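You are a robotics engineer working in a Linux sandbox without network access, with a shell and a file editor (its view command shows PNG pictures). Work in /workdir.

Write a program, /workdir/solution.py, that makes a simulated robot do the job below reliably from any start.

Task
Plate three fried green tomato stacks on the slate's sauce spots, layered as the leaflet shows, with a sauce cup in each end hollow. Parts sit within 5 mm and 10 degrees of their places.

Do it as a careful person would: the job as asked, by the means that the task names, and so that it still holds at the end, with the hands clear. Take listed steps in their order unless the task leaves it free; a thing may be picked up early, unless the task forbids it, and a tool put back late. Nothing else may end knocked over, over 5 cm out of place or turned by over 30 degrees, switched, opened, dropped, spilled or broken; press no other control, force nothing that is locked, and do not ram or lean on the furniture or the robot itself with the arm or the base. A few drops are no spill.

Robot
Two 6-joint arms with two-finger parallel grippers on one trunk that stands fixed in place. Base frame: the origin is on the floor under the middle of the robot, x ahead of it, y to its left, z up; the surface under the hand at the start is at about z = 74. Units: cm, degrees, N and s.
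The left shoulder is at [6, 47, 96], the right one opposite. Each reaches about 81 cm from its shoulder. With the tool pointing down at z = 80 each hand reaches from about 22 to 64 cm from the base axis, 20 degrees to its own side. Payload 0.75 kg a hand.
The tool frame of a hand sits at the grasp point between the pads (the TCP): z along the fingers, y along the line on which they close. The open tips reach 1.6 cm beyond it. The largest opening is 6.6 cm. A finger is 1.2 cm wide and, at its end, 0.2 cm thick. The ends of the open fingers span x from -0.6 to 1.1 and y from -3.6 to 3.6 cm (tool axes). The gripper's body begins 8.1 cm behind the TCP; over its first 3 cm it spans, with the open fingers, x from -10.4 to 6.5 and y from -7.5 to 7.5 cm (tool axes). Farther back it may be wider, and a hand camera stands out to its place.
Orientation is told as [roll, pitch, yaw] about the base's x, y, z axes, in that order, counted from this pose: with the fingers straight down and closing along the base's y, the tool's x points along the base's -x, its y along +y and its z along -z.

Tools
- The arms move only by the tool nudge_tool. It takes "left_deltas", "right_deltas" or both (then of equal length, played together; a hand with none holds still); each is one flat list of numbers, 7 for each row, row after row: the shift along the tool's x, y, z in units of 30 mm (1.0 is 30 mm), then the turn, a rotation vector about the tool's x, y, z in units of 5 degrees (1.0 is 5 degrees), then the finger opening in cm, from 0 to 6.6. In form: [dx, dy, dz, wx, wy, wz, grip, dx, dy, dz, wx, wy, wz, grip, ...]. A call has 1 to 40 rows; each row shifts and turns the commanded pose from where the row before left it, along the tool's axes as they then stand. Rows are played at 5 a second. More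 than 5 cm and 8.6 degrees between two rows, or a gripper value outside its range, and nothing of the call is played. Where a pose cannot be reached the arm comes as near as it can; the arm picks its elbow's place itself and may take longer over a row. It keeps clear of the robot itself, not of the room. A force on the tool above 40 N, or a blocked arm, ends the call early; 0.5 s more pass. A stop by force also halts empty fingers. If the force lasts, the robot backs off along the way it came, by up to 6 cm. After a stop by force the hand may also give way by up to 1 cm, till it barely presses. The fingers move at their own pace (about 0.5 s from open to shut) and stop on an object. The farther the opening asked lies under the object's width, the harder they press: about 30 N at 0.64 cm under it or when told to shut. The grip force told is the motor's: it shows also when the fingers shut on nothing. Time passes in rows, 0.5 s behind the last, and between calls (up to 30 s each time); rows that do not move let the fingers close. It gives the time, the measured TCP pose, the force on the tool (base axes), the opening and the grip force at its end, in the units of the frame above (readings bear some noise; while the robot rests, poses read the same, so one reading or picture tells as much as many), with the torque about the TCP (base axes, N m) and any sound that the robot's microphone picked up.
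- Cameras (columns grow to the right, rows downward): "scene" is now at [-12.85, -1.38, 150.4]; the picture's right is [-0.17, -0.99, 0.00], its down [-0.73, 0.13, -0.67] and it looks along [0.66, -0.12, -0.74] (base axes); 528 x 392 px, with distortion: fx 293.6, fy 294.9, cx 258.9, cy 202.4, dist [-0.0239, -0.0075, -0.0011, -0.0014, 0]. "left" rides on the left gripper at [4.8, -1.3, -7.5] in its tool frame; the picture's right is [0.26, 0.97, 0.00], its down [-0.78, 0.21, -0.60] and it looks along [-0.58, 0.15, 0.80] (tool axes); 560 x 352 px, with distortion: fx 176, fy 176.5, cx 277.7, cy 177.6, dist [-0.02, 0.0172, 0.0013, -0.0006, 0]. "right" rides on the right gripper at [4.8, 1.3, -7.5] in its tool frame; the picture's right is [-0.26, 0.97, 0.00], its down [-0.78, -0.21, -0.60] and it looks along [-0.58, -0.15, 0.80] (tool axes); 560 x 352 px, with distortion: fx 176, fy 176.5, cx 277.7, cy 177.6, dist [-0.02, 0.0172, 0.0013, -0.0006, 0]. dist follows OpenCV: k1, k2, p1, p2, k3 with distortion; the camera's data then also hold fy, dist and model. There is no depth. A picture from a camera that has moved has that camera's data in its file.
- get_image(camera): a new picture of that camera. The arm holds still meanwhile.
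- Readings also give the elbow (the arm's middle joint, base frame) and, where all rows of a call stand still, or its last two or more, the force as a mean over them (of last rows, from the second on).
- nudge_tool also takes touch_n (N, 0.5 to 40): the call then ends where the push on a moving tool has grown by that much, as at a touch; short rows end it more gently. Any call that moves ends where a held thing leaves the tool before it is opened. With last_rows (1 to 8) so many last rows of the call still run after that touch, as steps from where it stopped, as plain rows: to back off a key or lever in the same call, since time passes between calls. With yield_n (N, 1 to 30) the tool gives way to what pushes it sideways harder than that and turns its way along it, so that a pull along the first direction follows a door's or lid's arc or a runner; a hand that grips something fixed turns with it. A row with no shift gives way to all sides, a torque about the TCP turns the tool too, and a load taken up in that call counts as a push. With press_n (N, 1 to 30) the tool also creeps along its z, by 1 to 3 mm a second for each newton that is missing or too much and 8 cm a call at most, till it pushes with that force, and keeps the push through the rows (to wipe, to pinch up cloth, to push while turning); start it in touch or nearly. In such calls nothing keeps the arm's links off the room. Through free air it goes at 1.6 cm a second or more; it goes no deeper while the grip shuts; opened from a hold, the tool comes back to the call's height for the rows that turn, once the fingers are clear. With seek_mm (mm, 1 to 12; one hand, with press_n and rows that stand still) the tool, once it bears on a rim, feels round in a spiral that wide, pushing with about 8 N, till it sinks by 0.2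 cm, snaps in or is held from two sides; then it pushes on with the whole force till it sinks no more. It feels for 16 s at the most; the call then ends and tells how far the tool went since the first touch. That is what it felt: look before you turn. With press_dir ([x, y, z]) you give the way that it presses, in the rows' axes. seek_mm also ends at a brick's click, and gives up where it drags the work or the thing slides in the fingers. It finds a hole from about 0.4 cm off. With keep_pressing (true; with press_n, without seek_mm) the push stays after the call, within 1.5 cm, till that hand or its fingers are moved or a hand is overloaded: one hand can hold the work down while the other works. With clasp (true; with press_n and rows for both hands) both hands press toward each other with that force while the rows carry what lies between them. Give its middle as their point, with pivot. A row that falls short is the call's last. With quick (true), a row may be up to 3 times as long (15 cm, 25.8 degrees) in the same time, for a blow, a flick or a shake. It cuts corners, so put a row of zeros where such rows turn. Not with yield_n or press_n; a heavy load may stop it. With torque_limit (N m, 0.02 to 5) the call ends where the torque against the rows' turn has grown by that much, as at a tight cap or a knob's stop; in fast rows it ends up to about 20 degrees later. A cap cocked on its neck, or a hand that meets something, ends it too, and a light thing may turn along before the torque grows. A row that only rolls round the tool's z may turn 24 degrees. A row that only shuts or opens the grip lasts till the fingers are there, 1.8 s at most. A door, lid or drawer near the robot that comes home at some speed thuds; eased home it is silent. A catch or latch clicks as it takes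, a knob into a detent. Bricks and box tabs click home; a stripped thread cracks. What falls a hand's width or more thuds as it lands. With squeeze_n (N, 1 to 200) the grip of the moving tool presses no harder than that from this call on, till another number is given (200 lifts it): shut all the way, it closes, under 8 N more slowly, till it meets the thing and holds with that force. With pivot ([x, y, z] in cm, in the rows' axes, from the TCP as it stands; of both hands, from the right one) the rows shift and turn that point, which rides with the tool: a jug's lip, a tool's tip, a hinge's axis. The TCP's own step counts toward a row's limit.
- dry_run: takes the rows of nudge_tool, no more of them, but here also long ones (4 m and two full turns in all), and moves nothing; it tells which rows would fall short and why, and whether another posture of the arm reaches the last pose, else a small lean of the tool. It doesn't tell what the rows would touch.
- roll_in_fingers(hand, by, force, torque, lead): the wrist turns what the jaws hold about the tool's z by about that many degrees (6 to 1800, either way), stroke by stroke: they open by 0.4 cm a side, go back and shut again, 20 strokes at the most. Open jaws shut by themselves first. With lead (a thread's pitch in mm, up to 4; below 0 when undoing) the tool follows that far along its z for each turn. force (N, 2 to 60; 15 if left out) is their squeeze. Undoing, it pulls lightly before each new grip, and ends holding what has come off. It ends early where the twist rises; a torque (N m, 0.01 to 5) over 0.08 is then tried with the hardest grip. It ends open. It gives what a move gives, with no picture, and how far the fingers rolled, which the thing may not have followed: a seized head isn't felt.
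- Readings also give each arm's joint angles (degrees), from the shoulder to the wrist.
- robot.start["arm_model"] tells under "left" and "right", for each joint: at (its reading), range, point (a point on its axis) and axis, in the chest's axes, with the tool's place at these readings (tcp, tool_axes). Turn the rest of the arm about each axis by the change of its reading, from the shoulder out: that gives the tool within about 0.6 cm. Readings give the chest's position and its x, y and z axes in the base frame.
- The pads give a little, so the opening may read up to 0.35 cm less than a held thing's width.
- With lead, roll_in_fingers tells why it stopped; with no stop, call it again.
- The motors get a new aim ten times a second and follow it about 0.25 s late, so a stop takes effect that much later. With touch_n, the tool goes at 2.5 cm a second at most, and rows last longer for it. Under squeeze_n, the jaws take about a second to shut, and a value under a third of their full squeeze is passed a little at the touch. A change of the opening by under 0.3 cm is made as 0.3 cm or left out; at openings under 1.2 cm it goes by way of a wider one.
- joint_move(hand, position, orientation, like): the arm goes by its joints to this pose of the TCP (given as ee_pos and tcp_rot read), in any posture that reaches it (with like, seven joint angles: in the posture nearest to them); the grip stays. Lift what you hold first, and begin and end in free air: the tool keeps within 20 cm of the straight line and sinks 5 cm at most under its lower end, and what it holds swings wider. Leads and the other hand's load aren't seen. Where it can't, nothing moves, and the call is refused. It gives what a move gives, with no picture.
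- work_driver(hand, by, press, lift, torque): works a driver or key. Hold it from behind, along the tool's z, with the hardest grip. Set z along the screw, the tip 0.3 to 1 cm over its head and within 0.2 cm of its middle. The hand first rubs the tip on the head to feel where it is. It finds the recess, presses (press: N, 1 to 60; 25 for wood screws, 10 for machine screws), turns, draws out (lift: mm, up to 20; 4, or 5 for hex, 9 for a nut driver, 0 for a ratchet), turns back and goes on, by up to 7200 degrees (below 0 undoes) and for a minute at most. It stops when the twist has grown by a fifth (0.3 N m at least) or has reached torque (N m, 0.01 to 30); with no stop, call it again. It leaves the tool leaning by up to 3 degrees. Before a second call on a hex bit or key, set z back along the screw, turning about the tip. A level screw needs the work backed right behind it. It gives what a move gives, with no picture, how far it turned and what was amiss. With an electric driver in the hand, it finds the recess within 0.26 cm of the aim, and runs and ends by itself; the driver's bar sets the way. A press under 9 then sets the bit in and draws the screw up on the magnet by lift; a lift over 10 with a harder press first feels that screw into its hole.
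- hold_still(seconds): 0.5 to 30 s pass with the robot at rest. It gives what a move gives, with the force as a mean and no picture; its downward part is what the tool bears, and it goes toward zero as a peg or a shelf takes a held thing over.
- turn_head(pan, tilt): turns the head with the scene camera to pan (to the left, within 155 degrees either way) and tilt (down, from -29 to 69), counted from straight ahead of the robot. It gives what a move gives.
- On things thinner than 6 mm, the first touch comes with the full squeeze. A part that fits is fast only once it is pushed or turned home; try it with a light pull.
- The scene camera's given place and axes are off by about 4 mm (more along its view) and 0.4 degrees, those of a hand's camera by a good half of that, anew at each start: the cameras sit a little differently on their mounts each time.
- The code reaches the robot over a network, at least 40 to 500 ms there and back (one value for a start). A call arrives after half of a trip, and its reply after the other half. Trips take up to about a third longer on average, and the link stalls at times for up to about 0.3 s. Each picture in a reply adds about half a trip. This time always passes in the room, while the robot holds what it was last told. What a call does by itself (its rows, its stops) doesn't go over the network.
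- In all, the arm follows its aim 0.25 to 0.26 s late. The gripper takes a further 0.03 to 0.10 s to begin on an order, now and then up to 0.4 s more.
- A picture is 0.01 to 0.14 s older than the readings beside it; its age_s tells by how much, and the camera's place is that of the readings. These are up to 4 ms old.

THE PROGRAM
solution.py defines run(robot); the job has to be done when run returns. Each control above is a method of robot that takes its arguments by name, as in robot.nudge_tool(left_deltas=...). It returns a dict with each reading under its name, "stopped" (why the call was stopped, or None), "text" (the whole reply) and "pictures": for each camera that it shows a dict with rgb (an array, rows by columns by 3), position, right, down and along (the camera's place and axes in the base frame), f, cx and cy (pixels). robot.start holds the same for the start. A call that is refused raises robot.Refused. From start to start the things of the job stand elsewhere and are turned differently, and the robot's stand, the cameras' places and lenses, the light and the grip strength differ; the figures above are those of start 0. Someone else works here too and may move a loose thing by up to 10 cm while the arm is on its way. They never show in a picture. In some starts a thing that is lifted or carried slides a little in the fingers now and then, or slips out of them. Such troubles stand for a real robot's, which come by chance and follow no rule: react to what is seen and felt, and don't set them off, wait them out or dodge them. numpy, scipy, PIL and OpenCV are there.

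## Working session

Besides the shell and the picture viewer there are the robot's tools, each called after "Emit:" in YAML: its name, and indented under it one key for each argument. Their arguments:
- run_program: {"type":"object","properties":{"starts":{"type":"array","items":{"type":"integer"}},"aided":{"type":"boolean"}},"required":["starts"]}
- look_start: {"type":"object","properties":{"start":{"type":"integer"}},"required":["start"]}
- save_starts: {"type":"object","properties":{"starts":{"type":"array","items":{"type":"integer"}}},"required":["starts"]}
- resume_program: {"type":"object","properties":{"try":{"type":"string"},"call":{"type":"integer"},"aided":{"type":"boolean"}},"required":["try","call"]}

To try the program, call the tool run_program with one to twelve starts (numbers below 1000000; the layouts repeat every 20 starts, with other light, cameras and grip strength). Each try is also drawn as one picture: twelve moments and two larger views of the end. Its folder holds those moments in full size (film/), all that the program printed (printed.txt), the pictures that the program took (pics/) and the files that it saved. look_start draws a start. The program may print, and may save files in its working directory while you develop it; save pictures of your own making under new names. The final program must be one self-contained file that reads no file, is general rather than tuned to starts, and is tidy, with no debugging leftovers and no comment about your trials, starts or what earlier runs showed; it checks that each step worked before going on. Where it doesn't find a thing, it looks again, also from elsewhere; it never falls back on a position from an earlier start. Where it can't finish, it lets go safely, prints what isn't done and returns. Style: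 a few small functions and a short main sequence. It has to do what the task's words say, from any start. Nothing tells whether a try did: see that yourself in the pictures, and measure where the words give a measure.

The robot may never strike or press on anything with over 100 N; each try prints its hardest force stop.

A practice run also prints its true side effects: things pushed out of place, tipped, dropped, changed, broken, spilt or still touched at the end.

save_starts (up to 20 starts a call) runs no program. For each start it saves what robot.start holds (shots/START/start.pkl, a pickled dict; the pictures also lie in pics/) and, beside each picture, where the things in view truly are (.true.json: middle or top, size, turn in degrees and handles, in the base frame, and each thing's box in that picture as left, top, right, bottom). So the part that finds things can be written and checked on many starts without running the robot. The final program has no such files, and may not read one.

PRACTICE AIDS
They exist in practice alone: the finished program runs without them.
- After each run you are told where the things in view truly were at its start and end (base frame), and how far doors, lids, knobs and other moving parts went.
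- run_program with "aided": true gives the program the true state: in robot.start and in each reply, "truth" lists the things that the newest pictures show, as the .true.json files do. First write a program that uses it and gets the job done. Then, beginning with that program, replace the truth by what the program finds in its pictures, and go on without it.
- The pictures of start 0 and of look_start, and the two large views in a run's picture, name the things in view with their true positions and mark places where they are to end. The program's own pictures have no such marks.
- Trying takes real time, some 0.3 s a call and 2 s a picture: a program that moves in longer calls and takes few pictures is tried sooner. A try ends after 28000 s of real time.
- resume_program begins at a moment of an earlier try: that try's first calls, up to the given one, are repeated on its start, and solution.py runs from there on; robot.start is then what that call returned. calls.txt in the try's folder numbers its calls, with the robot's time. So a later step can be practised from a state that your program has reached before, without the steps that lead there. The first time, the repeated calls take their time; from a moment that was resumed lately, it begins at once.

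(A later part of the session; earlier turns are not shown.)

```bash
cd /workdir && cat src/b_view.py
```

```text
# ---------------------------------------------------------------- outlines in pictures

def sample(image, pixels):
    flat = pixels.reshape(-1, 2).astype(np.float32)
    padded = np.resize(flat, (len(flat) // 1024 + 1, 1024, 2))
    values = cv2.remap(image, padded, None, cv2.INTER_LINEAR, borderMode=cv2.BORDER_REPLICATE)
    return values.reshape(-1, *image.shape[2:])[:len(flat)].reshape(pixels.shape[:-1] + image.shape[2:])


def camera_pose(picture):
    axes = np.array([picture["right"], picture["down"], picture["along"]], float).T
    return Pose(np.array(picture["position"], float), Rotation.from_matrix(axes).as_matrix())


class View:
    """A picture, the pose of its camera, and a mask of the pixels that may be used."""

    def __init__(self, picture, camera):
        self.picture, self.camera, self.wood = picture, camera, None
        self.rgb = np.asarray(picture["rgb"], np.float32)
        self.lab = cv2.cvtColor(self.rgb / 255, cv2.COLOR_RGB2Lab)
        self.clear = np.pad(np.ones(np.array(self.rgb.shape[:2]) - 8, np.float32), 4)
        self.slopes = {}

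    def within(self, frame):
        """The same view, for points that are given in another frame."""
        view = copy(self)
        view.camera = frame.inverse() @ self.camera
        return view

    def project(self, points):
        lens, local = self.picture, self.camera.inverse().apply(points)
        x, y = np.moveaxis(local[..., :2] / np.maximum(local[..., 2:], 0.1), -1, 0)
        k1, k2, p1, p2, k3 = lens["dist"]
        r = np.minimum(x * x + y * y, 4)
        radial = 1 + r * (k1 + r * (k2 + r * k3))
        return np.stack([lens["cx"] + lens["f"] * (x * radial + 2 * p1 * x * y + p2 * (r + 2 * x * x)),
                         lens["cy"] + lens["fy"] * (y * radial + p1 * (r + 2 * y * y) + 2 * p2 * x * y)], -1)

    def cover(self, points):
        """Take the convex body with these corners out of the usable pixels."""
        hull = cv2.convexHull(np.int32(np.clip(self.project(points), -3000, 3000).round()))
        cv2.fillConvexPoly(self.clear, hull, 0)
        cv2.polylines(self.clear, [hull], True, 0, 7)

    def normals(self, points, tangents):
        pixels = self.project(points)
        along = unit(self.project(points + 0.01 * tangents) - pixels)
        return pixels, along[:, ::-1] * [1, -1]

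    def slope(self, pixels, normals, blur):
        """The change of colour per pixel along the normals."""
        if blur not in self.slopes:
            soft = cv2.GaussianBlur(self.lab, (0, 0), blur)
            self.slopes[blur] = [cv2.Sobel(soft, cv2.CV_32F, x, 1 - x, ksize=1) / 2 for x in (1, 0)]
        across, down = self.slopes[blur]
        return sample(across, pixels) * normals[..., :1] + sample(down, pixels) * normals[..., 1:]

    def contrast(self, points, tangents, shifts, blur):
        """For each shift, how well the shifted outline lies on edges of the picture (0 to 1)."""
        normals = self.normals(points, tangents)[1]
        pixels = self.project(points + shifts[:, None])
        edge, clear = norm(self.slope(pixels, normals, blur)) * blur, sample(self.clear, pixels)
        least = 0.8 * clear.sum(1).max() + 1
        return (edge / (edge + 3) * clear).sum(1) / np.maximum(clear.sum(1), least)

    def edges(self, points, tangents, reach):
        """For each point: pixels to the edge beside it, its strength, pixels per cm of a shift."""
        pixels, normals = self.normals(points, tangents)
        steps = np.arange(-reach - 0.5, reach + 0.6, 0.5)
        rays, side = pixels[:, None] + normals[:, None] * steps[:, None], normals[:, None, ::-1] * [1, -1]
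        edge = norm(sum(self.slope(rays + k * side, normals[:, None], 0.8) for k in range(-2, 3)) / 5)
        peaks = edge[:, 1:-1] * (edge[:, 1:-1] >= edge[:, 2:]) * (edge[:, 1:-1] > edge[:, :-2])
        best = (peaks * np.exp(-0.5 * (steps[1:-1] / reach) ** 2)).argmax(1) + 1
        before, top, after = (edge[np.arange(len(best)), best + k] for k in (-1, 0, 1))
        found = peaks.max(1) > 0
        miss = steps[best] + found * 0.25 * (before - after) / np.minimum(before - 2 * top + after, -1e-6)
        usable = found * (sample(self.clear, pixels + normals * miss[:, None]) > 0.99)
        gain = [((self.project(points + 1e-3 * e) - pixels) * normals).sum(1) / 1e-3 for e in np.eye(3)]
        return miss, usable * np.clip((top - 0.7) / 4, 0, 1), np.stack(gain, 1)


def search(view, shape, pose, shifts, blur, count=1):
    """The few best of these shifts of a shape along its own axes, each with its score."""
    view, best = view.within(pose), []
    points, tangents, weights = shape(view.camera.p)
    scores = view.contrast(points[weights > 0.5], tangents[weights > 0.5], shifts, blur)
    while len(best) < count and scores.max() >= 0:
        best.append((scores.max(), shifts[scores.argmax()]))
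        scores[norm(shifts - best[-1][1]) < 0.4] = -1
    return best


def fit(view, shape, guess, pivot, spread, reaches, start=(0, 0, 0, 0, 0, 0)):
    """Shift and turn a shape about a pivot till its outline lies on the picture's edges.

    spread tells how far the guess may be off along its own axes: three shifts, three turns in degrees.
    Returns the pose and the share of the visible outline that the picture bears out.
    """
    view, change = view.within(guess), np.array(start, float)
    stiffness = 1 / np.r_[spread[:3], np.radians(spread[3:])] ** 2
    for reach in reaches:
        pose = turned(upright(change[:3]), pivot, change[3:])
        points, tangents, weights = shape(pose.inverse().apply(view.camera.p))
        points = pose.apply(points)
        miss, strength, gain = view.edges(points, tangents @ pose.R.T, reach)
        trust = 0.4 * weights * strength / (1 + (miss / (0.35 * reach)) ** 2)
        J = np.c_[gain, np.cross(points - pivot - change[:3], gain)]
        change += np.linalg.solve(J.T * trust @ J + np.diag(stiffness), J.T @ (trust * miss) - stiffness * change)
    visible = weights * sample(view.clear, view.project(points))
    support = visible @ (np.minimum(3 * strength, 1) * (abs(miss) < 1.2)) / max(visible.sum(), 15)
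    return turned(guess @ upright(change[:3]), pivot, change[3:]), support


def part_shape(kind, squash=1.0):
    """A round part's outline as seen from an eye: points, tangents and weights in its own frame.

    Fingers squash a soft part along its y.
    """
    out, stretch = circle(48), np.array([1, squash, 1])
    tangents = unit(np.cross(UP, out) * stretch)

    def outline(eye):
        rounding = kind.radius if kind is CHERRY else 0
        rim = out * (kind.radius - rounding) + UP * (kind.height - rounding)
        sight, foot = eye / stretch - rim, out * kind.foot + 0.05 * UP
        facing = (sight * out).sum(1) / sight[:, 2]
        if rounding:
            dome = rim + rounding * unit(out - UP * facing[:, None])
            return np.where(facing[:, None] > 0, foot, dome) * stretch, tangents, np.ones(len(out))
        low = (facing > 0.15 + (kind.radius - kind.foot) / kind.height) & (kind not in CUPS)
        core = out * kind.core + UP * (kind.height - SAUCE_DEPTH * (kind in CUPS) * (facing[:, None] < 0))
        inner = slice(0, len(out) * (kind.core > 0), 2)
        points = np.vstack([rim, foot[low], core[inner]])
        return points * stretch, np.vstack([tangents, tangents[low], tangents[inner]]), np.ones(len(points))
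    return outline


def part_corners(kind):
    ring = circle(24) * (kind.radius + 0.1)
    return np.vstack([ring, ring + UP * kind.height])


def slate_shape(tops):
    """The slate's sides, hollows and sauce spots, less what piles of these heights hide."""
    out, angle = circle(60), np.linspace(0, 2 * np.pi, 60, endpoint=False)
    spot = out * (3.71 + 0.143 * np.cos(4 * angle) - 0.072 * np.cos(10 * angle))[:, None]
    spot_tangents = unit(np.roll(spot, -1, 0) - np.roll(spot, 1, 0))

    def outline(eye):
        lines = [(spot + PLACES[k], spot_tangents, 1) for k in (1, 2, 3)]
        lines += [(out[::2] * HOLLOW_RADIUS + [PLACES[k, 0], 0, SLATE_TOP], np.cross(UP, out[::2]), 0.3) for k in (0, 4)]
        for axis, sign in product((0, 1), (1, -1)):
            along, across = np.eye(3)[axis], np.eye(3)[1 - axis] * sign
            steps = np.arange(0.6 - SLATE_HALF[axis], SLATE_HALF[axis] - 0.5, 0.8)[:, None]
            side, tangents = steps * along + across * SLATE_HALF[1 - axis], np.tile(along, (len(steps), 1))
            faces_eye = eye @ across > SLATE_HALF[1 - axis] + 2
            lines += [(side + UP * SLATE_TOP, tangents, 0.2 if faces_eye else 1), (side, tangents, 1.0 * faces_eye)]
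        points, tangents = (np.vstack([line[k] for line in lines]) for k in (0, 1))
        weights = np.concatenate([np.full(len(line[0]), float(line[2])) for line in lines])
        sight = (eye - points)[:, :2] / (eye - points)[:, 2:]
        for place, top in zip(PLACES, tops):
            if top > place[2]:
                gap = (place - points)[:, :2]
                rise = np.clip((gap * sight).sum(1) / (sight * sight).sum(1), 0, top + 0.2 - points[:, 2])
                weights[norm(gap - rise[:, None] * sight) < 3.15] = 0
        weights[norm((points - HERBS) / [5.5, 2.2, 9]) < 1] *= 0.3
        return points, tangents, weights
    return outline


# Edges of the finger at +y as (x, distance outward from the opening, z) in the tool frame,
# each with the number of points taken on it.
FINGER_EDGES = [((0.90, 0.41, 1.22), (1.64, 1.91, -2.36), 14), ((0.67, 0.01, 1.63), (0.22, 0.0, 1.60), 4),
                ((-0.41, 0.07, 0.85), (-2.19, 0.56, -4.14), 16), ((1.50, 0.78, -5.55), (0.42, 0.76, -5.57), 6)]
FINGER_CORNERS = np.array([[-0.05, 0, 1.6], [0.9, 0, 1.6], [0.8, 0.2, 1.7], [1.75, 2.15, -2.9], [2.6, 0.6, -5.2],
                           [2.6, 2.6, -5.2], [-2.6, 0.6, -5.3], [-2.6, 2.6, -5.3], [2.0, 0.7, -5.8]])


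def both_fingers(points, opening):
    return [(points + [0, opening / 2, 0]) * [1, side, 1] for side in (1, -1)]


def finger_shape(opening):
    line = np.vstack([np.linspace(*edge) for edge in FINGER_EDGES])
    way = np.vstack([np.tile(np.subtract(end, start), (count, 1)) for start, end, count in FINGER_EDGES])
    points, tangents = np.vstack(both_fingers(line, opening)), unit(np.vstack(both_fingers(way, 0)))
    return lambda eye: (points, tangents, np.ones(len(points)))


def fit_mount(picture, mount, opening):
    """The hand camera's true pose in the tool frame, from where it sees the fingers."""
    view, shape, tool = View(picture, mount), finger_shape(opening), upright(ORIGIN)
    shift = search(view, shape, tool, lattice((0.8, 0.8, 0.8), 0.08), 1.5)[0][1]
    tool, support = fit(view, shape, tool, mount.p, (0.3, 0.3, 0.3, 0.2, 0.2, 0.2), (4, 3, 2, 2), np.r_[shift, 0, 0, 0])
    return tool.inverse() @ mount, support
```

```bash
cd /workdir && cat src/c_table.py
```

```text
# ---------------------------------------------------------------- the map of the table

CELL = 0.4
PART_LEVEL = TABLE + 1.1
GRID = np.stack(np.meshgrid(np.arange(20, 76, CELL), np.arange(-78, 76, CELL), [0.0], indexing="ij"), -1)[:, :, 0]
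Part = namedtuple("Part", "kind pose")


def cell_of(point):
    index = np.round((point[..., :2] - GRID[0, 0, :2]) / CELL).astype(int)
    return tuple(np.moveaxis(np.clip(index, 0, np.array(GRID.shape[:2]) - 1), -1, 0))


def from_above(view, image, z):
    return sample(image, view.project(GRID + z * UP))


def tint(rgb):
    red, green, blue = np.moveaxis(np.log(rgb + 1), -1, 0)
    return np.stack([red - green, blue - green, green], -1)


def wood_colour(rgb):
    """The colour of the table's wood, which most of these pixels show."""
    rgb = rgb[(rgb[..., 0] > rgb[..., 1]) & (rgb[..., 1] > 1.1 * rgb[..., 2])]
    wood = np.median(rgb, 0)
    for _ in range(3):
        wood = np.median(rgb[norm((tint(rgb) - tint(wood)) * [1, 1, 0.4]) < 0.15], 0)
    return wood


def colour_gaps(rgb, wood):
    """For each colour of TINTS, how far each pixel is from it, allowing for sheen and overexposure."""
    colours = {name: wood * np.exp(level + np.array([red, 0, blue])) for name, (red, blue, level) in TINTS.items()}
    seen, gaps = tint(rgb), {}
    for name, sheen in [*product(TINTS, [0]), *product(GLOSSY, [0.2])]:
        colour = colours[name] + sheen * (colours["white"] - colours[name])
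        glare = max(colour.max() - 240, 0) / 380
        expected = tint(np.minimum(colour + glare * np.maximum(255 - colour, 0), 250))
        width = np.array([0.07, 0.09, 0.22]) * (2.2 if name == "red" else 1)
        gaps[name] = np.minimum(np.log1p((((seen - expected) / width) ** 2).sum(-1) / 8), gaps.get(name, np.inf))
    return gaps


def colour_shares(rgb, wood, leeway):
    """For each colour of TINTS, how well each pixel matches it, compared with its best match (0 to 1)."""
    gaps = colour_gaps(rgb, wood)
    best = np.min(list(gaps.values()), 0).clip(max=leeway)
    return {name: np.float32(np.exp(5.5 * (best - gap))) for name, gap in gaps.items()}


def ring_scores(lab, radii):
    """For each radius, how clearly a round outline surrounds each cell of the map."""
    slope = np.stack(np.gradient(cv2.GaussianBlur(lab, (0, 0), 0.5), axis=(0, 1)), -1)
    scores = dict.fromkeys(radii, 0)
    for x, y, _ in circle(24)[:12]:
        across, along = (norm(slope[..., 0] * a + slope[..., 1] * b) for a, b in ((x, y), (-y, x)))
        edge = np.float32((across - along) / (across + 1)).clip(-0.3)
        for radius, side in product(radii, (1, -1)):
            shift = np.c_[np.eye(2), side * radius / CELL * np.array([y, x])]
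            scores[radius] += cv2.warpAffine(edge, shift, edge.shape[::-1]) / 24
    return scores


def slate_gap(points):
    """How far points in the slate's frame lie beyond its outline."""
    return (abs(points[..., :2]) - SLATE_HALF).max(-1)


def slate_scores(dark, yaw):
    """For each cell, how much darker the map is within a slate that lies there than round it."""
    gap = slate_gap(CELL * (np.moveaxis(np.indices((125, 125, 1)), 0, -1)[:, :, 0] - [62, 62, 0]) @ about(2, yaw))
    inside, around = gap < -0.3, (gap > 0.4) & (gap < 1.4)
    return cv2.filter2D(dark, -1, np.float32(inside / inside.sum() - around / around.sum()), borderType=cv2.BORDER_REPLICATE)


def filled(corners):
    return cv2.fillConvexPoly(np.zeros(GRID.shape[:2], np.uint8), np.int32(np.round(corners)), 1) > 0


def distance_from(points):
    """For each cell of the map, how far the nearest of these points is."""
    elsewhere = np.ones(GRID.shape[:2], bool)
    elsewhere[cell_of(np.array(points))] = False
    return CELL * ndimage.distance_transform_edt(elsewhere)


def big_patches(mask, area):
    labels, count = ndimage.label(mask)
    return [labels == k for k in range(1, count + 1) if (labels == k).sum() * CELL ** 2 > area]


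class Table:
    """What lies where: the slate and its piles, the loose parts, and the height of all the rest."""

    def __init__(self, robot):
        self.robot = robot
        self.slate = None
        self.piles = [[] for _ in PLACES]
        self.floor = self.relief = np.full(GRID.shape[:2], TABLE)
        self.bare = self.inset = np.zeros(GRID.shape[:2], bool)
        self.loose = []
        self.last_seen = {}
        self.lost = None
        self.relays, self.failed_grips, self.empty_spots = [], [], []

    def tops(self):
        return PLACES[:, 2] + [sum(kind.height for kind in pile) for pile in self.piles]

    def seat(self, place):
        """Where the next part's base belongs at a place of the slate."""
        return self.slate.apply(np.r_[PLACES[place, :2], self.tops()[place]])

    def steps_left(self):
        """For each step of the leaflet, the places and kinds that are still to be done."""
        return [[(place, kind) for place, kind in step.items()
                 if len(self.piles[place]) <= sum(place in earlier for earlier in RECIPE[:layer])]
                for layer, step in enumerate(RECIPE)]

    def missing(self):
        return sum(self.steps_left(), [])

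    def look(self):
        picture = self.robot.get_image(camera="scene")["pictures"]["scene"]
        view = View(picture, camera_pose(picture))
        top = from_above(view, view.rgb, TABLE)
        wood = wood_colour(top[15:100, 50:-50])
        shares = colour_shares(view.rgb, wood, 1.7)
        self.find_slate(view, shares)
        self.map_floors(view, shares)
        self.map_surroundings(tint(top) - tint(wood))
        self.find_parts(view, wood)

    def find_slate(self, view, shares):
        dark = from_above(view, shares["slate"], TABLE + 1)
        scores = np.array([slate_scores(dark, yaw) for yaw in range(0, 180, 4)])
        herbs_near = ndimage.maximum_filter(cv2.blur(from_above(view, shares["herb"], TABLE + 2), (5, 5)), round(42 / CELL))
        step, row, column = np.unravel_index(np.argmax(scores + 0.3 * herbs_near), scores.shape)
        slate = upright(GRID[row, column] + TABLE * UP, 4 * step)
        herbs = [sample(shares["herb"], view.project(slate.apply(HERBS * [end, end, 1] + lattice((4, 1, 0), 0.5)))).mean()
                 for end in (1, -1)]
        slate = slate @ upright(ORIGIN, 180 * np.argmax(herbs))
        slate, support = fit(view, slate_shape(self.tops()), slate, ORIGIN, (1, 1, 1e-3, 1e-3, 1e-3, 3), (5, 4, 3, 2, 2))
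        if scores.max() < 0.3 or support < 0.4:
            raise Setback("the slate is not in sight")
        if self.slate is None or norm(slate.apply(PLACES) - self.slate.apply(PLACES)).max() > 0.6:
            self.slate = slate

    def map_floors(self, view, shares):
        """The height of the table, the trays and the slate, without and with the trays' rims."""
        self.floor, rims = np.full(GRID.shape[:2], TABLE), np.zeros(GRID.shape[:2], bool)
        for colour in ("blue", "teal"):
            mask = from_above(view, shares[colour], TABLE + 1) > 0.7
            for patch in big_patches(ndimage.binary_closing(mask), 100):
                tray = filled(cv2.boxPoints(cv2.minAreaRect(np.float32(np.argwhere(patch)[:, ::-1]))))
                self.floor[tray] = TABLE + TRAY_FLOOR
                rims |= tray & ~ndimage.binary_erosion(tray, iterations=2)
                for kind in {kind for _, kind in self.missing() if (kind in (FRIED, *CUPS)) == (colour == "blue")}:
                    self.last_seen.setdefault(kind, GRID[tray])
        self.floor[slate_gap(self.slate.inverse().apply(GRID)) < 0] = TABLE + SLATE_TOP
        self.relief = np.where(rims, TABLE + TRAY_RIM, self.floor)

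    def map_surroundings(self, tints):
        """Mark the bare wood and the table's front edge; give heights to the leaning leaflet and other things."""
        self.bare = (tints[..., 0] - tints[..., 1] > -0.36) & (tints[..., 2] > -0.6) & (self.floor == TABLE)
        other = ~self.bare & ~ndimage.binary_dilation(self.floor > TABLE, iterations=3)
        behind = (GRID[..., 0] > self.slate.p[0] + 16) & (abs(GRID[..., 1] - self.slate.p[1]) < 15)
        for patch in big_patches(ndimage.binary_opening(other, iterations=3), 60):
            if (patch & behind).any():
                patch = filled(cv2.convexHull(np.int32(np.argwhere(patch)[:, ::-1])))
                self.relief[patch] = TABLE + 3 * CELL * np.cumsum(patch, 0)[patch]
            else:
                self.relief[patch] = TABLE + 1.5
            self.bare &= ~patch
        self.inset = CELL * np.cumsum(self.bare | (self.floor > TABLE), 0)

    def part_scores(self, view, wood, kinds):
        """For each kind, how well its outline and its colour fit at each cell of the map."""
        for place, top in zip(PLACES, self.tops()):
            if top > place[2]:
                view.cover(self.slate.apply(place + np.vstack([2.2 * circle(16) + z * UP for z in (0, top - place[2])])))
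        free = (from_above(view, view.clear, PART_LEVEL) > 0.5) & (self.relief < TABLE + 2)
        free &= (distance_from(self.slate.apply(PLACES)) > 2.5) & (self.inset > 0)
        free &= np.any([norm((GRID - shoulder)[..., :2]) < 68 for shoulder in SHOULDERS.values()], 0)
        rings = ring_scores(from_above(view, view.lab, PART_LEVEL), {kind.radius for kind in kinds})
        gaps = colour_gaps(cv2.blur(from_above(view, view.rgb, PART_LEVEL), (3, 3)), wood)
        scores = {kind: free * (rings[kind.radius] - 0.2 * gaps[kind.colour]) for kind in kinds}
        for kind, pose in self.empty_spots:
            if kind in kinds:
                scores[kind][norm((GRID - pose.p)[..., :2]) < 4] -= 0.3
        return scores

    def find_parts(self, view, wood):
        """Match the parts still to be placed with the round things in view, rather near where they last were."""
        wanted, self.loose = [kind for _, kind in self.missing()], []
        scores = self.part_scores(view, wood, set(wanted))
        best = np.max(list(scores.values()), 0)
        peaks = (best > 0.25) & (best == ndimage.maximum_filter(best, 11))
        fits = np.array([ndimage.maximum_filter(scores[kind], 5)[peaks] for kind in wanted])
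        remote = np.array([distance_from(self.last_seen.get(kind, [self.slate.p]))[peaks] for kind in wanted])
        for row, column in zip(*linear_sum_assignment((fits > 0.25) * (0.3 + fits - 0.01 * remote.clip(max=25)), True)):
            if fits[row, column] > 0.25:
                kind, floor, point = wanted[row], self.floor[peaks][column], GRID[peaks][column] + PART_LEVEL * UP
                sight = point - view.camera.p
                base = point + (floor + 0.75 * kind.height - PART_LEVEL) * sight / sight[2] - 0.75 * kind.height * UP
                shift = search(view, part_shape(kind), upright(base), lattice((0.8, 0.8, 0), 0.1), 0.8)[0][1]
                self.loose.append(Part(kind, upright(base + shift)))
        for kind in set(wanted):
            found = [part.pose.p for part in self.loose if part.kind is kind]
            if len(found) == wanted.count(kind):
                self.last_seen[kind] = found

    def heights(self, without=()):
        """The height of everything on the table but some of the loose parts."""
        heights = self.relief.copy()
        columns = [(part.pose.p, part.kind.radius, part.kind.height) for part in self.loose
                   if not any(part is other for other in without)]
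        columns += [(self.seat(place) - layer * UP, kind.radius, 0) for place, pile in enumerate(self.piles)
                    for kind, layer in zip(pile[::-1], np.cumsum([0] + [kind.height for kind in pile[::-1]]))]
        for base, radius, height in columns:
            under = norm((GRID - base)[..., :2]) < radius
            heights[under] = np.maximum(heights[under], base[2] + height)
        return heights
```

```bash
cd /workdir && cat src/d_arm.py src/e_plan.py
```

```text
# ---------------------------------------------------------------- the arms

UPPER_ARM, FOREARM, HAND = 30.594, 30.0, 19.97
REACH, BODY_FRONT = 57.5, 19.5
HAND_BULGES = np.array([[5.5, 0, -12.3], [5.5, 0, -6], [1, 0, 0], *product([1.2], (-7.5, 7.5), (-4, -12))])
FINGERS_DOWN = np.diag([-1.0, 1.0, -1.0])
FLANGE = np.array([[0, 0, 1.0], [0, 1, 0], [-1, 0, 0]])
WIDEST = 6.6
ERROR_SPREAD = np.array([1, 1, 1, 2, 2, 2, 0.5, 0.5, 0.2])


def blend(start, end, share):
    return Pose(start.p + share * (end.p - start.p), turn(share * turn_vector(end.R @ start.R.T)) @ start.R)


def between(start, end, step, degrees=7.5):
    """Even steps from one pose to another, the first left out."""
    gap = mismatch(end, start, ORIGIN)
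    count = int(max(norm(gap[:3]) / step, np.degrees(norm(gap[3:])) / degrees)) + 1
    return [blend(start, end, share) for share in np.arange(1, count + 1) / count]


class Arm:
    """One arm, steered joint by joint so that the joints' friction can be allowed for.

    The readings are off by errors of the joints' zeros and by a shift, which the hand camera finds.
    """

    def __init__(self, robot, name):
        self.robot, self.name, self.shoulder = robot, name, SHOULDERS[name]
        self.errors, self.doubt = np.zeros(9), np.diag(ERROR_SPREAD ** 2)
        self.friction = np.array([[0.17, 0.88, 0.4, 0.25, 0.4, 0.35], [-0.13, -0.35, -0.3, -0.25, -0.4, -0.35]])
        self.grip, self.load, self.command, self.mount, self.wood = WIDEST, None, None, None, None
        reading = self.note(robot.start)
        self.told_mount = reading.inverse() @ camera_pose(robot.start["pictures"][name])

    def note(self, reply):
        R = Rotation.from_euler("xyz", reply[self.name + "_tcp_rot"], degrees=True).as_matrix()
        reading = Pose(np.array(reply[self.name + "_ee_pos"], float), R @ FINGERS_DOWN)
        self.angles = self.joints(reading)[0]
        self.opening, self.posture = reply[self.name + "_width"], reply[self.name + "_joint angles"]
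        return reading

    def tool(self, angles):
        """The pose that is read at these joint angles."""
        upper = about(2, angles[0]) @ about(1, angles[1])
        fore = upper @ about(1, angles[2])
        hand = fore @ Rotation.from_euler("XYX", angles[3:], degrees=True).as_matrix()
        return Pose(self.shoulder + UPPER_ARM * upper[:, 0] + FOREARM * fore[:, 0] + HAND * hand[:, 0], hand @ FLANGE)

    def joints(self, reading):
        """The joint angles at which a pose is read, and the wrist's distance from the shoulder."""
        wrist = reading.p - HAND * reading.R[:, 2] - self.shoulder
        span = norm(wrist)
        bend = np.arccos(np.clip((span ** 2 - UPPER_ARM ** 2 - FOREARM ** 2) / (2 * UPPER_ARM * FOREARM), -1, 1))
        waist = np.arctan2(wrist[1], wrist[0])
        lift = -np.arcsin(wrist[2] / span) - np.arctan2(FOREARM * np.sin(bend), UPPER_ARM + FOREARM * np.cos(bend))
        M = Rotation.from_euler("ZY", [waist, lift + bend]).as_matrix().T @ reading.R @ FLANGE.T
        return np.degrees([waist, lift, bend, np.arctan2(M[1, 0], -M[2, 0]), np.arccos(np.clip(M[0, 0], -1, 1)),
                           np.arctan2(M[0, 1], M[0, 2])]), span

    @property
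    def pose(self):
        """The hand's true pose."""
        return self.tool(self.angles + self.errors[:6]).shifted(self.errors[6:])

    def solve(self, pose):
        return self.joints(pose.shifted(-self.errors[6:]))[0] - self.errors[:6]

    def jacobian(self, point):
        """How a point of the tool shifts and the tool turns with a degree of each joint."""
        angles = self.angles + self.errors[:6]
        return 10 * np.array([mismatch(self.tool(angles + 0.1 * e), self.tool(angles), point) for e in np.eye(6)]).T

    def correct(self, pose):
        """Bring the errors into line with a sighted pose of the hand (a Kalman step)."""
        self.doubt += np.diag(0.15 * ERROR_SPREAD) ** 2
        J = np.c_[self.jacobian(ORIGIN), np.eye(6, 3)]
        gain = self.doubt @ J.T @ np.linalg.inv(J @ self.doubt @ J.T + np.diag([1e-5] * 3 + [1e-6] * 3))
        self.doubt -= gain @ J @ self.doubt
        for _ in range(2):
            self.errors += gain @ mismatch(pose, self.pose, ORIGIN)

    def strain(self, pose):
        """A cost for a pose: it grows toward full stretch, the robot's body and a straight or rolled wrist."""
        angles, span = self.joints(pose)
        room = min(REACH - span, pose.apply(HAND_BULGES)[:, 0].min() - BODY_FRONT)
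        awkward = (angles[3] / 70) ** 2 + (angles[5] / 130) ** 4 + (max(35 - angles[4], 0) / 12) ** 2
        return awkward + max(1 - room, 0) ** 2 if room > -1.5 else np.inf

    def lag(self, angles):
        """Degrees by which each joint rests beyond its command, after turning back and after turning forward."""
        upper, fore = np.cos(np.radians([angles[1], angles[1] + angles[2]]))
        return self.friction + np.outer([1, 0.35], [0, 1.8 * upper + 0.75 * fore, 0.5 * fore, 0, 0, 0])

    def jump(self, pose):
        """Go to a pose by the joints, after which the commanded pose is known again."""
        target = self.solve(pose)
        command = target - np.choose(target > self.angles, self.lag(target))
        aim, self.command = self.tool(command), None
        angles = Rotation.from_matrix(aim.R @ FINGERS_DOWN).as_euler("xyz", degrees=True)
        self.note(self.robot.joint_move(hand=self.name, position=aim.p.tolist(), orientation=angles.tolist(),
                                        like=list(self.posture)))
        self.command = command

    def play(self, commands, **options):
        """Run through these joint commands."""
        rows, at = [], self.tool(self.command)
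        for command in commands:
            for pose in between(at, self.tool(command), 4.8, 8.4):
                step, at = at.inverse() @ pose, pose
                rows.append([*step.p / 3, *np.degrees(turn_vector(step.R)) / 5, self.grip])
        self.command = None
        for first in range(0, len(rows), 40):
            reply = self.robot.nudge_tool(**{self.name + "_deltas": np.ravel(rows[first:first + 40]).tolist()}, **options)
            self.note(reply)
            if reply["stopped"] or "out of reach" in reply["text"]:
                raise Setback(f"the {self.name} arm was stopped: {reply['stopped'] or 'out of reach'}")
        self.command = commands[-1]

    def drive(self, targets):
        """Take the joints through these angles, each command leading by the joint's lag.

        The last command lies midway between the lags, where friction holds the joints still.
        """
        angles, commands = self.angles, [self.command]
        way, run_up = np.zeros(6, int), np.zeros(6)
        for target in targets:
            moving = abs(target - angles) > 0.05
            forward = np.where(moving, target > angles, way).astype(int)
            run_up = run_up * (forward == way) + moving * abs(target - angles)
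            commands.append(np.where(moving, target - np.choose(forward, self.lag(target)), commands[-1]))
            way, angles = forward, np.where(moving, target, angles)
        self.play(commands[1:] + 3 * commands[-1:] + [angles - self.lag(angles).mean(0)])
        self.friction[way, range(6)] += 0.2 * (run_up > 0.5) * np.clip(self.angles - angles, -0.6, 0.6)

    def follow(self, poses):
        self.drive([self.solve(pose) for pose in poses])

    def go(self, pose, step=1.2):
        self.follow(between(self.pose, pose, step))

    def trim(self, goal, point, across, below, above, attempts=4):
        """Bring a point of the tool to where the goal pose has it, with the few joints that do it best."""
        weights = np.array([1, 1, 1, 3, 3, 1])
        for _ in range(attempts):
            miss = weights * mismatch(goal, self.pose, point)
            if norm(miss[:2]) < across and -above < miss[2] < below:
                break
            J, options = weights[:, None] * self.jacobian(point), []
            for used in map(np.array, list(product((0, 1), repeat=6))[1:]):
                turns = np.linalg.lstsq(J * used, miss, rcond=None)[0] * used
                scatter = used * np.where(turns < 0, [0.2, 0.4, 0.25, 0.2, 0.2, 0.2], 0.2)
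                options.append((norm(J @ turns - miss) ** 2 + norm(J[:3].T) ** 2 @ scatter ** 2, turns))
            self.drive([self.angles + min(options, key=lambda option: option[0])[1]])

    def set_grip(self, opening, **options):
        self.grip = float(min(opening, WIDEST))
        self.play(2 * [self.command], **options)

    def look(self):
        """A picture from the hand camera, placed by the hand's true pose, with the fingers masked."""
        picture = self.robot.get_image(camera=self.name)["pictures"][self.name]
        self.angles = self.joints(camera_pose(picture) @ self.told_mount.inverse())[0]
        if self.mount is None:
            mount, support = fit_mount(picture, self.told_mount, self.opening)
            if support < 0.7:
                raise Setback(f"the {self.name} camera does not show its fingers clearly")
            self.mount = mount
        view = View(picture, self.pose @ self.mount)
        view.wood = self.wood
        for corners in both_fingers(np.vstack([FINGER_CORNERS, [[3, 9, -6], [-9, 9, -7]]]), self.opening):
            view.cover(self.pose.apply(corners))
        return view


# ---------------------------------------------------------------- choosing grips and ways

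LEANS = (0, 8, 14, 20, 25, 30, -10, -20)
YAWS = range(-85, 86, 5)
CLASH = 35  # From this cost on, the hand would run into something.
Move = namedtuple("Move", "cost arm part hold grip seat place")


def nominal_hold(kind, lean):
    """A gripped part's pose in the frame of the hand. The fingers lean along the part's x."""
    R = (about(1, -lean) @ FINGERS_DOWN).T
    up, point = R[:, 2], np.array([0.4, 0, 1.6 - 0.8 * kind.tips])
    return Pose(point - (kind.tips + max((point - FINGER_CORNERS[:2]) @ up)) * up, R)


def open_for(kind):
    return min(2 * kind.radius + 1.4, WIDEST)


def hand_points(opening):
    """Points on the fingers and on the gripper's body, and the gap that each should keep."""
    finger = np.array([(x, out, 1.6 - back) for back in (0, 0.8, 2, 3.5, 5)
                       for x in (0.9 + 0.19 * back, -0.37 * back) for out in (0, 0.2 + 0.43 * back)])
    body = [(x, y, -8.1) for x in (-10.4, -5, 1, 6.5) for y in (-7.5, -3, 3, 7.5)] + [(6.3, y, -6) for y in (-2.8, 0, 2.8)]
    points = np.vstack([*both_fingers(finger, opening), body])
    return points, np.where(points[:, 2] > -5, 0.35, 0.7)


class Site:
    """A spot where a part is taken or set down, with the obstacles round it."""

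    def __init__(self, table, part):
        self.part, self.heights, self.failed = part, table.heights([part]), table.failed_grips
        near = norm((GRID - part.pose.p)[..., :2]) < 18
        levels = part.pose.p[2] + part.kind.tips + 0.1 + np.arange(0, 15, 0.5)
        self.obstacles = cKDTree(np.vstack([GRID[near & (self.heights > z)] + z * UP for z in levels] + [ORIGIN]))

    def best_pose(self, arm, hold):
        """The cost of the best yaw for a hand with this hold, and the part's pose with that yaw."""
        points, gaps = hand_points(open_for(self.part.kind))
        options = [(np.inf, None)]
        for pose in (self.part.pose @ upright(ORIGIN, yaw) for yaw in YAWS):
            hand = pose @ hold.inverse()
            cost, placed = arm.strain(hand), hand.apply(points)
            if cost < np.inf:
                crowding = np.exp(-self.obstacles.query(placed, distance_upper_bound=4)[0] / gaps)
                cost += 15 * crowding.max() + 2 * crowding.sum()
                cost += 15 * max((self.heights[cell_of(placed)] - placed[:, 2]).max(), 0)
            if cost < CLASH:
                tried = sum(norm(pose.p - grip.p) < 2 and pose.R[:, 1] @ grip.R[:, 1] > 0.95 for grip in self.failed)
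                options.append((cost + 3 * tried, pose))
        return min(options, key=itemgetter(0))


def best_move(arm, sources, target, place):
    """The best way for one arm to take a part from one of the sources to the target."""
    moves = [Move(np.inf, arm, None, None, None, None, place)]
    for lean in LEANS:
        hold = nominal_hold(target.part.kind, lean)
        cost, seat = target.best_pose(arm, hold)
        for source in sources if cost < np.inf else ():
            more, grip = source.best_pose(arm, hold)
            moves.append(Move(cost + more + (lean / 20) ** 2, arm, source.part, hold, grip, seat, place))
    return min(moves, key=itemgetter(0))


def free_spots(table, part, arms):
    """A few spots of bare table with room for a part, best within reach of these arms first."""
    kind = part.kind
    room = CELL * ndimage.distance_transform_edt(table.bare & (table.heights() == TABLE)) - kind.radius
    span = np.max([norm((GRID - arm.shoulder)[..., :2]) for arm in arms], 0)
    cost = np.maximum(span - 52, 0) / 5 + np.maximum(40 - span, 0) + np.maximum(BODY_FRONT + 9 - GRID[..., 0], 0) ** 2
    cost += 8 * np.exp(-room / 0.8) + 8 * np.exp((kind.radius - table.inset) / 1.5) + 99 * (room < 0.8)
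    cost += distance_from([part.pose.p]) / 25
    for _ in range(3):
        cell = np.unravel_index(cost.argmin(), cost.shape)
        if cost[cell] < 99:
            yield Site(table, Part(kind, upright(GRID[cell] + TABLE * UP)))
        cost[norm(GRID - GRID[cell]) < 4] += 99


def plan(table, arms, parts, place):
    """The next move of one of these parts toward a place: straight there, or to where an arm takes it anew."""
    kind, sources = parts[0].kind, [Site(table, part) for part in parts]
    target = Site(table, Part(kind, upright(table.seat(place))))
    best = min((best_move(arm, sources, target, place) for arm in arms), key=itemgetter(0))
    handed_over = any(norm(part.pose.p - spot) < 2 for part in parts for spot in table.relays)
    if best.cost > (1000 if handed_over else 8):
        for helpers in ([arms[0]], [arms[1]], arms):
            for spot, (giver, taker) in product(free_spots(table, parts[0], helpers), zip(helpers, helpers[::-1])):
                onward = best_move(taker, [spot], target, place)
                if onward.cost + 3 < best.cost:
                    first = best_move(giver, sources, spot, None)
                    best = min(best, first._replace(cost=first.cost + onward.cost + 3), key=itemgetter(0))
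    if best.part is None:
        raise Setback(f"the {kind.name} or its place is out of reach")
    return best


def drop_risks(table):
    """For each cell, how hard it would be to get back a part that fell there."""
    bumps = ndimage.maximum_filter(table.heights() - table.floor, 15).clip(max=3)
    span = np.min([norm((GRID - shoulder)[..., :2]) for shoulder in SHOULDERS.values()], 0)
    return bumps ** 2 / 9 + 2 * (table.inset < 4) + np.maximum(span - REACH - 1, 0) / 3


def route(arm, table, end, margin):
    """Poses that lead the hand to the end, low but clear of everything, and a load over safe ground."""
    heights, risks = ndimage.maximum_filter(table.heights(), 7), drop_risks(table) * bool(arm.load)
    start, step, points, options = arm.pose, 2.0 if arm.load else 3.5, hand_points(arm.opening)[0], []
    if arm.load:
        points = np.vstack([points, arm.load.pose.apply(part_corners(arm.load.kind)[:24:2])])
    for share, bow in [(0.5, 0), *product((0.2, 0.5, 0.85), (-12, -8, -4, 4, 8))]:
        via = blend(start, end, share).shifted([bow, 0, 0])
        poses = [start, *between(start, via, step), *between(via, end, step)]
        hands, path = np.array([pose.apply(points) for pose in poses]), np.array([pose.p for pose in poses])
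        length = np.r_[0, np.cumsum(norm(np.diff(path[:, :2], axis=0)))]
        lack = (heights[cell_of(hands)] + margin - hands[..., 2]).max(1)
        rise = np.maximum((lack - 0.7 * abs(length - length[:, None])).max(1), 0)
        poses = [pose.shifted(up * UP) for pose, up in zip(poses, rise)]
        strain = max(min(arm.strain(pose), 50) for pose in poses)
        options.append((length[-1] / 6 + abs(bow) / 16 + rise.mean() + strain + risks[cell_of(path)].sum(), poses))
    poses = min(options, key=itemgetter(0))[1]
    return poses[1:] + between(poses[-1], end, 1.5)
```

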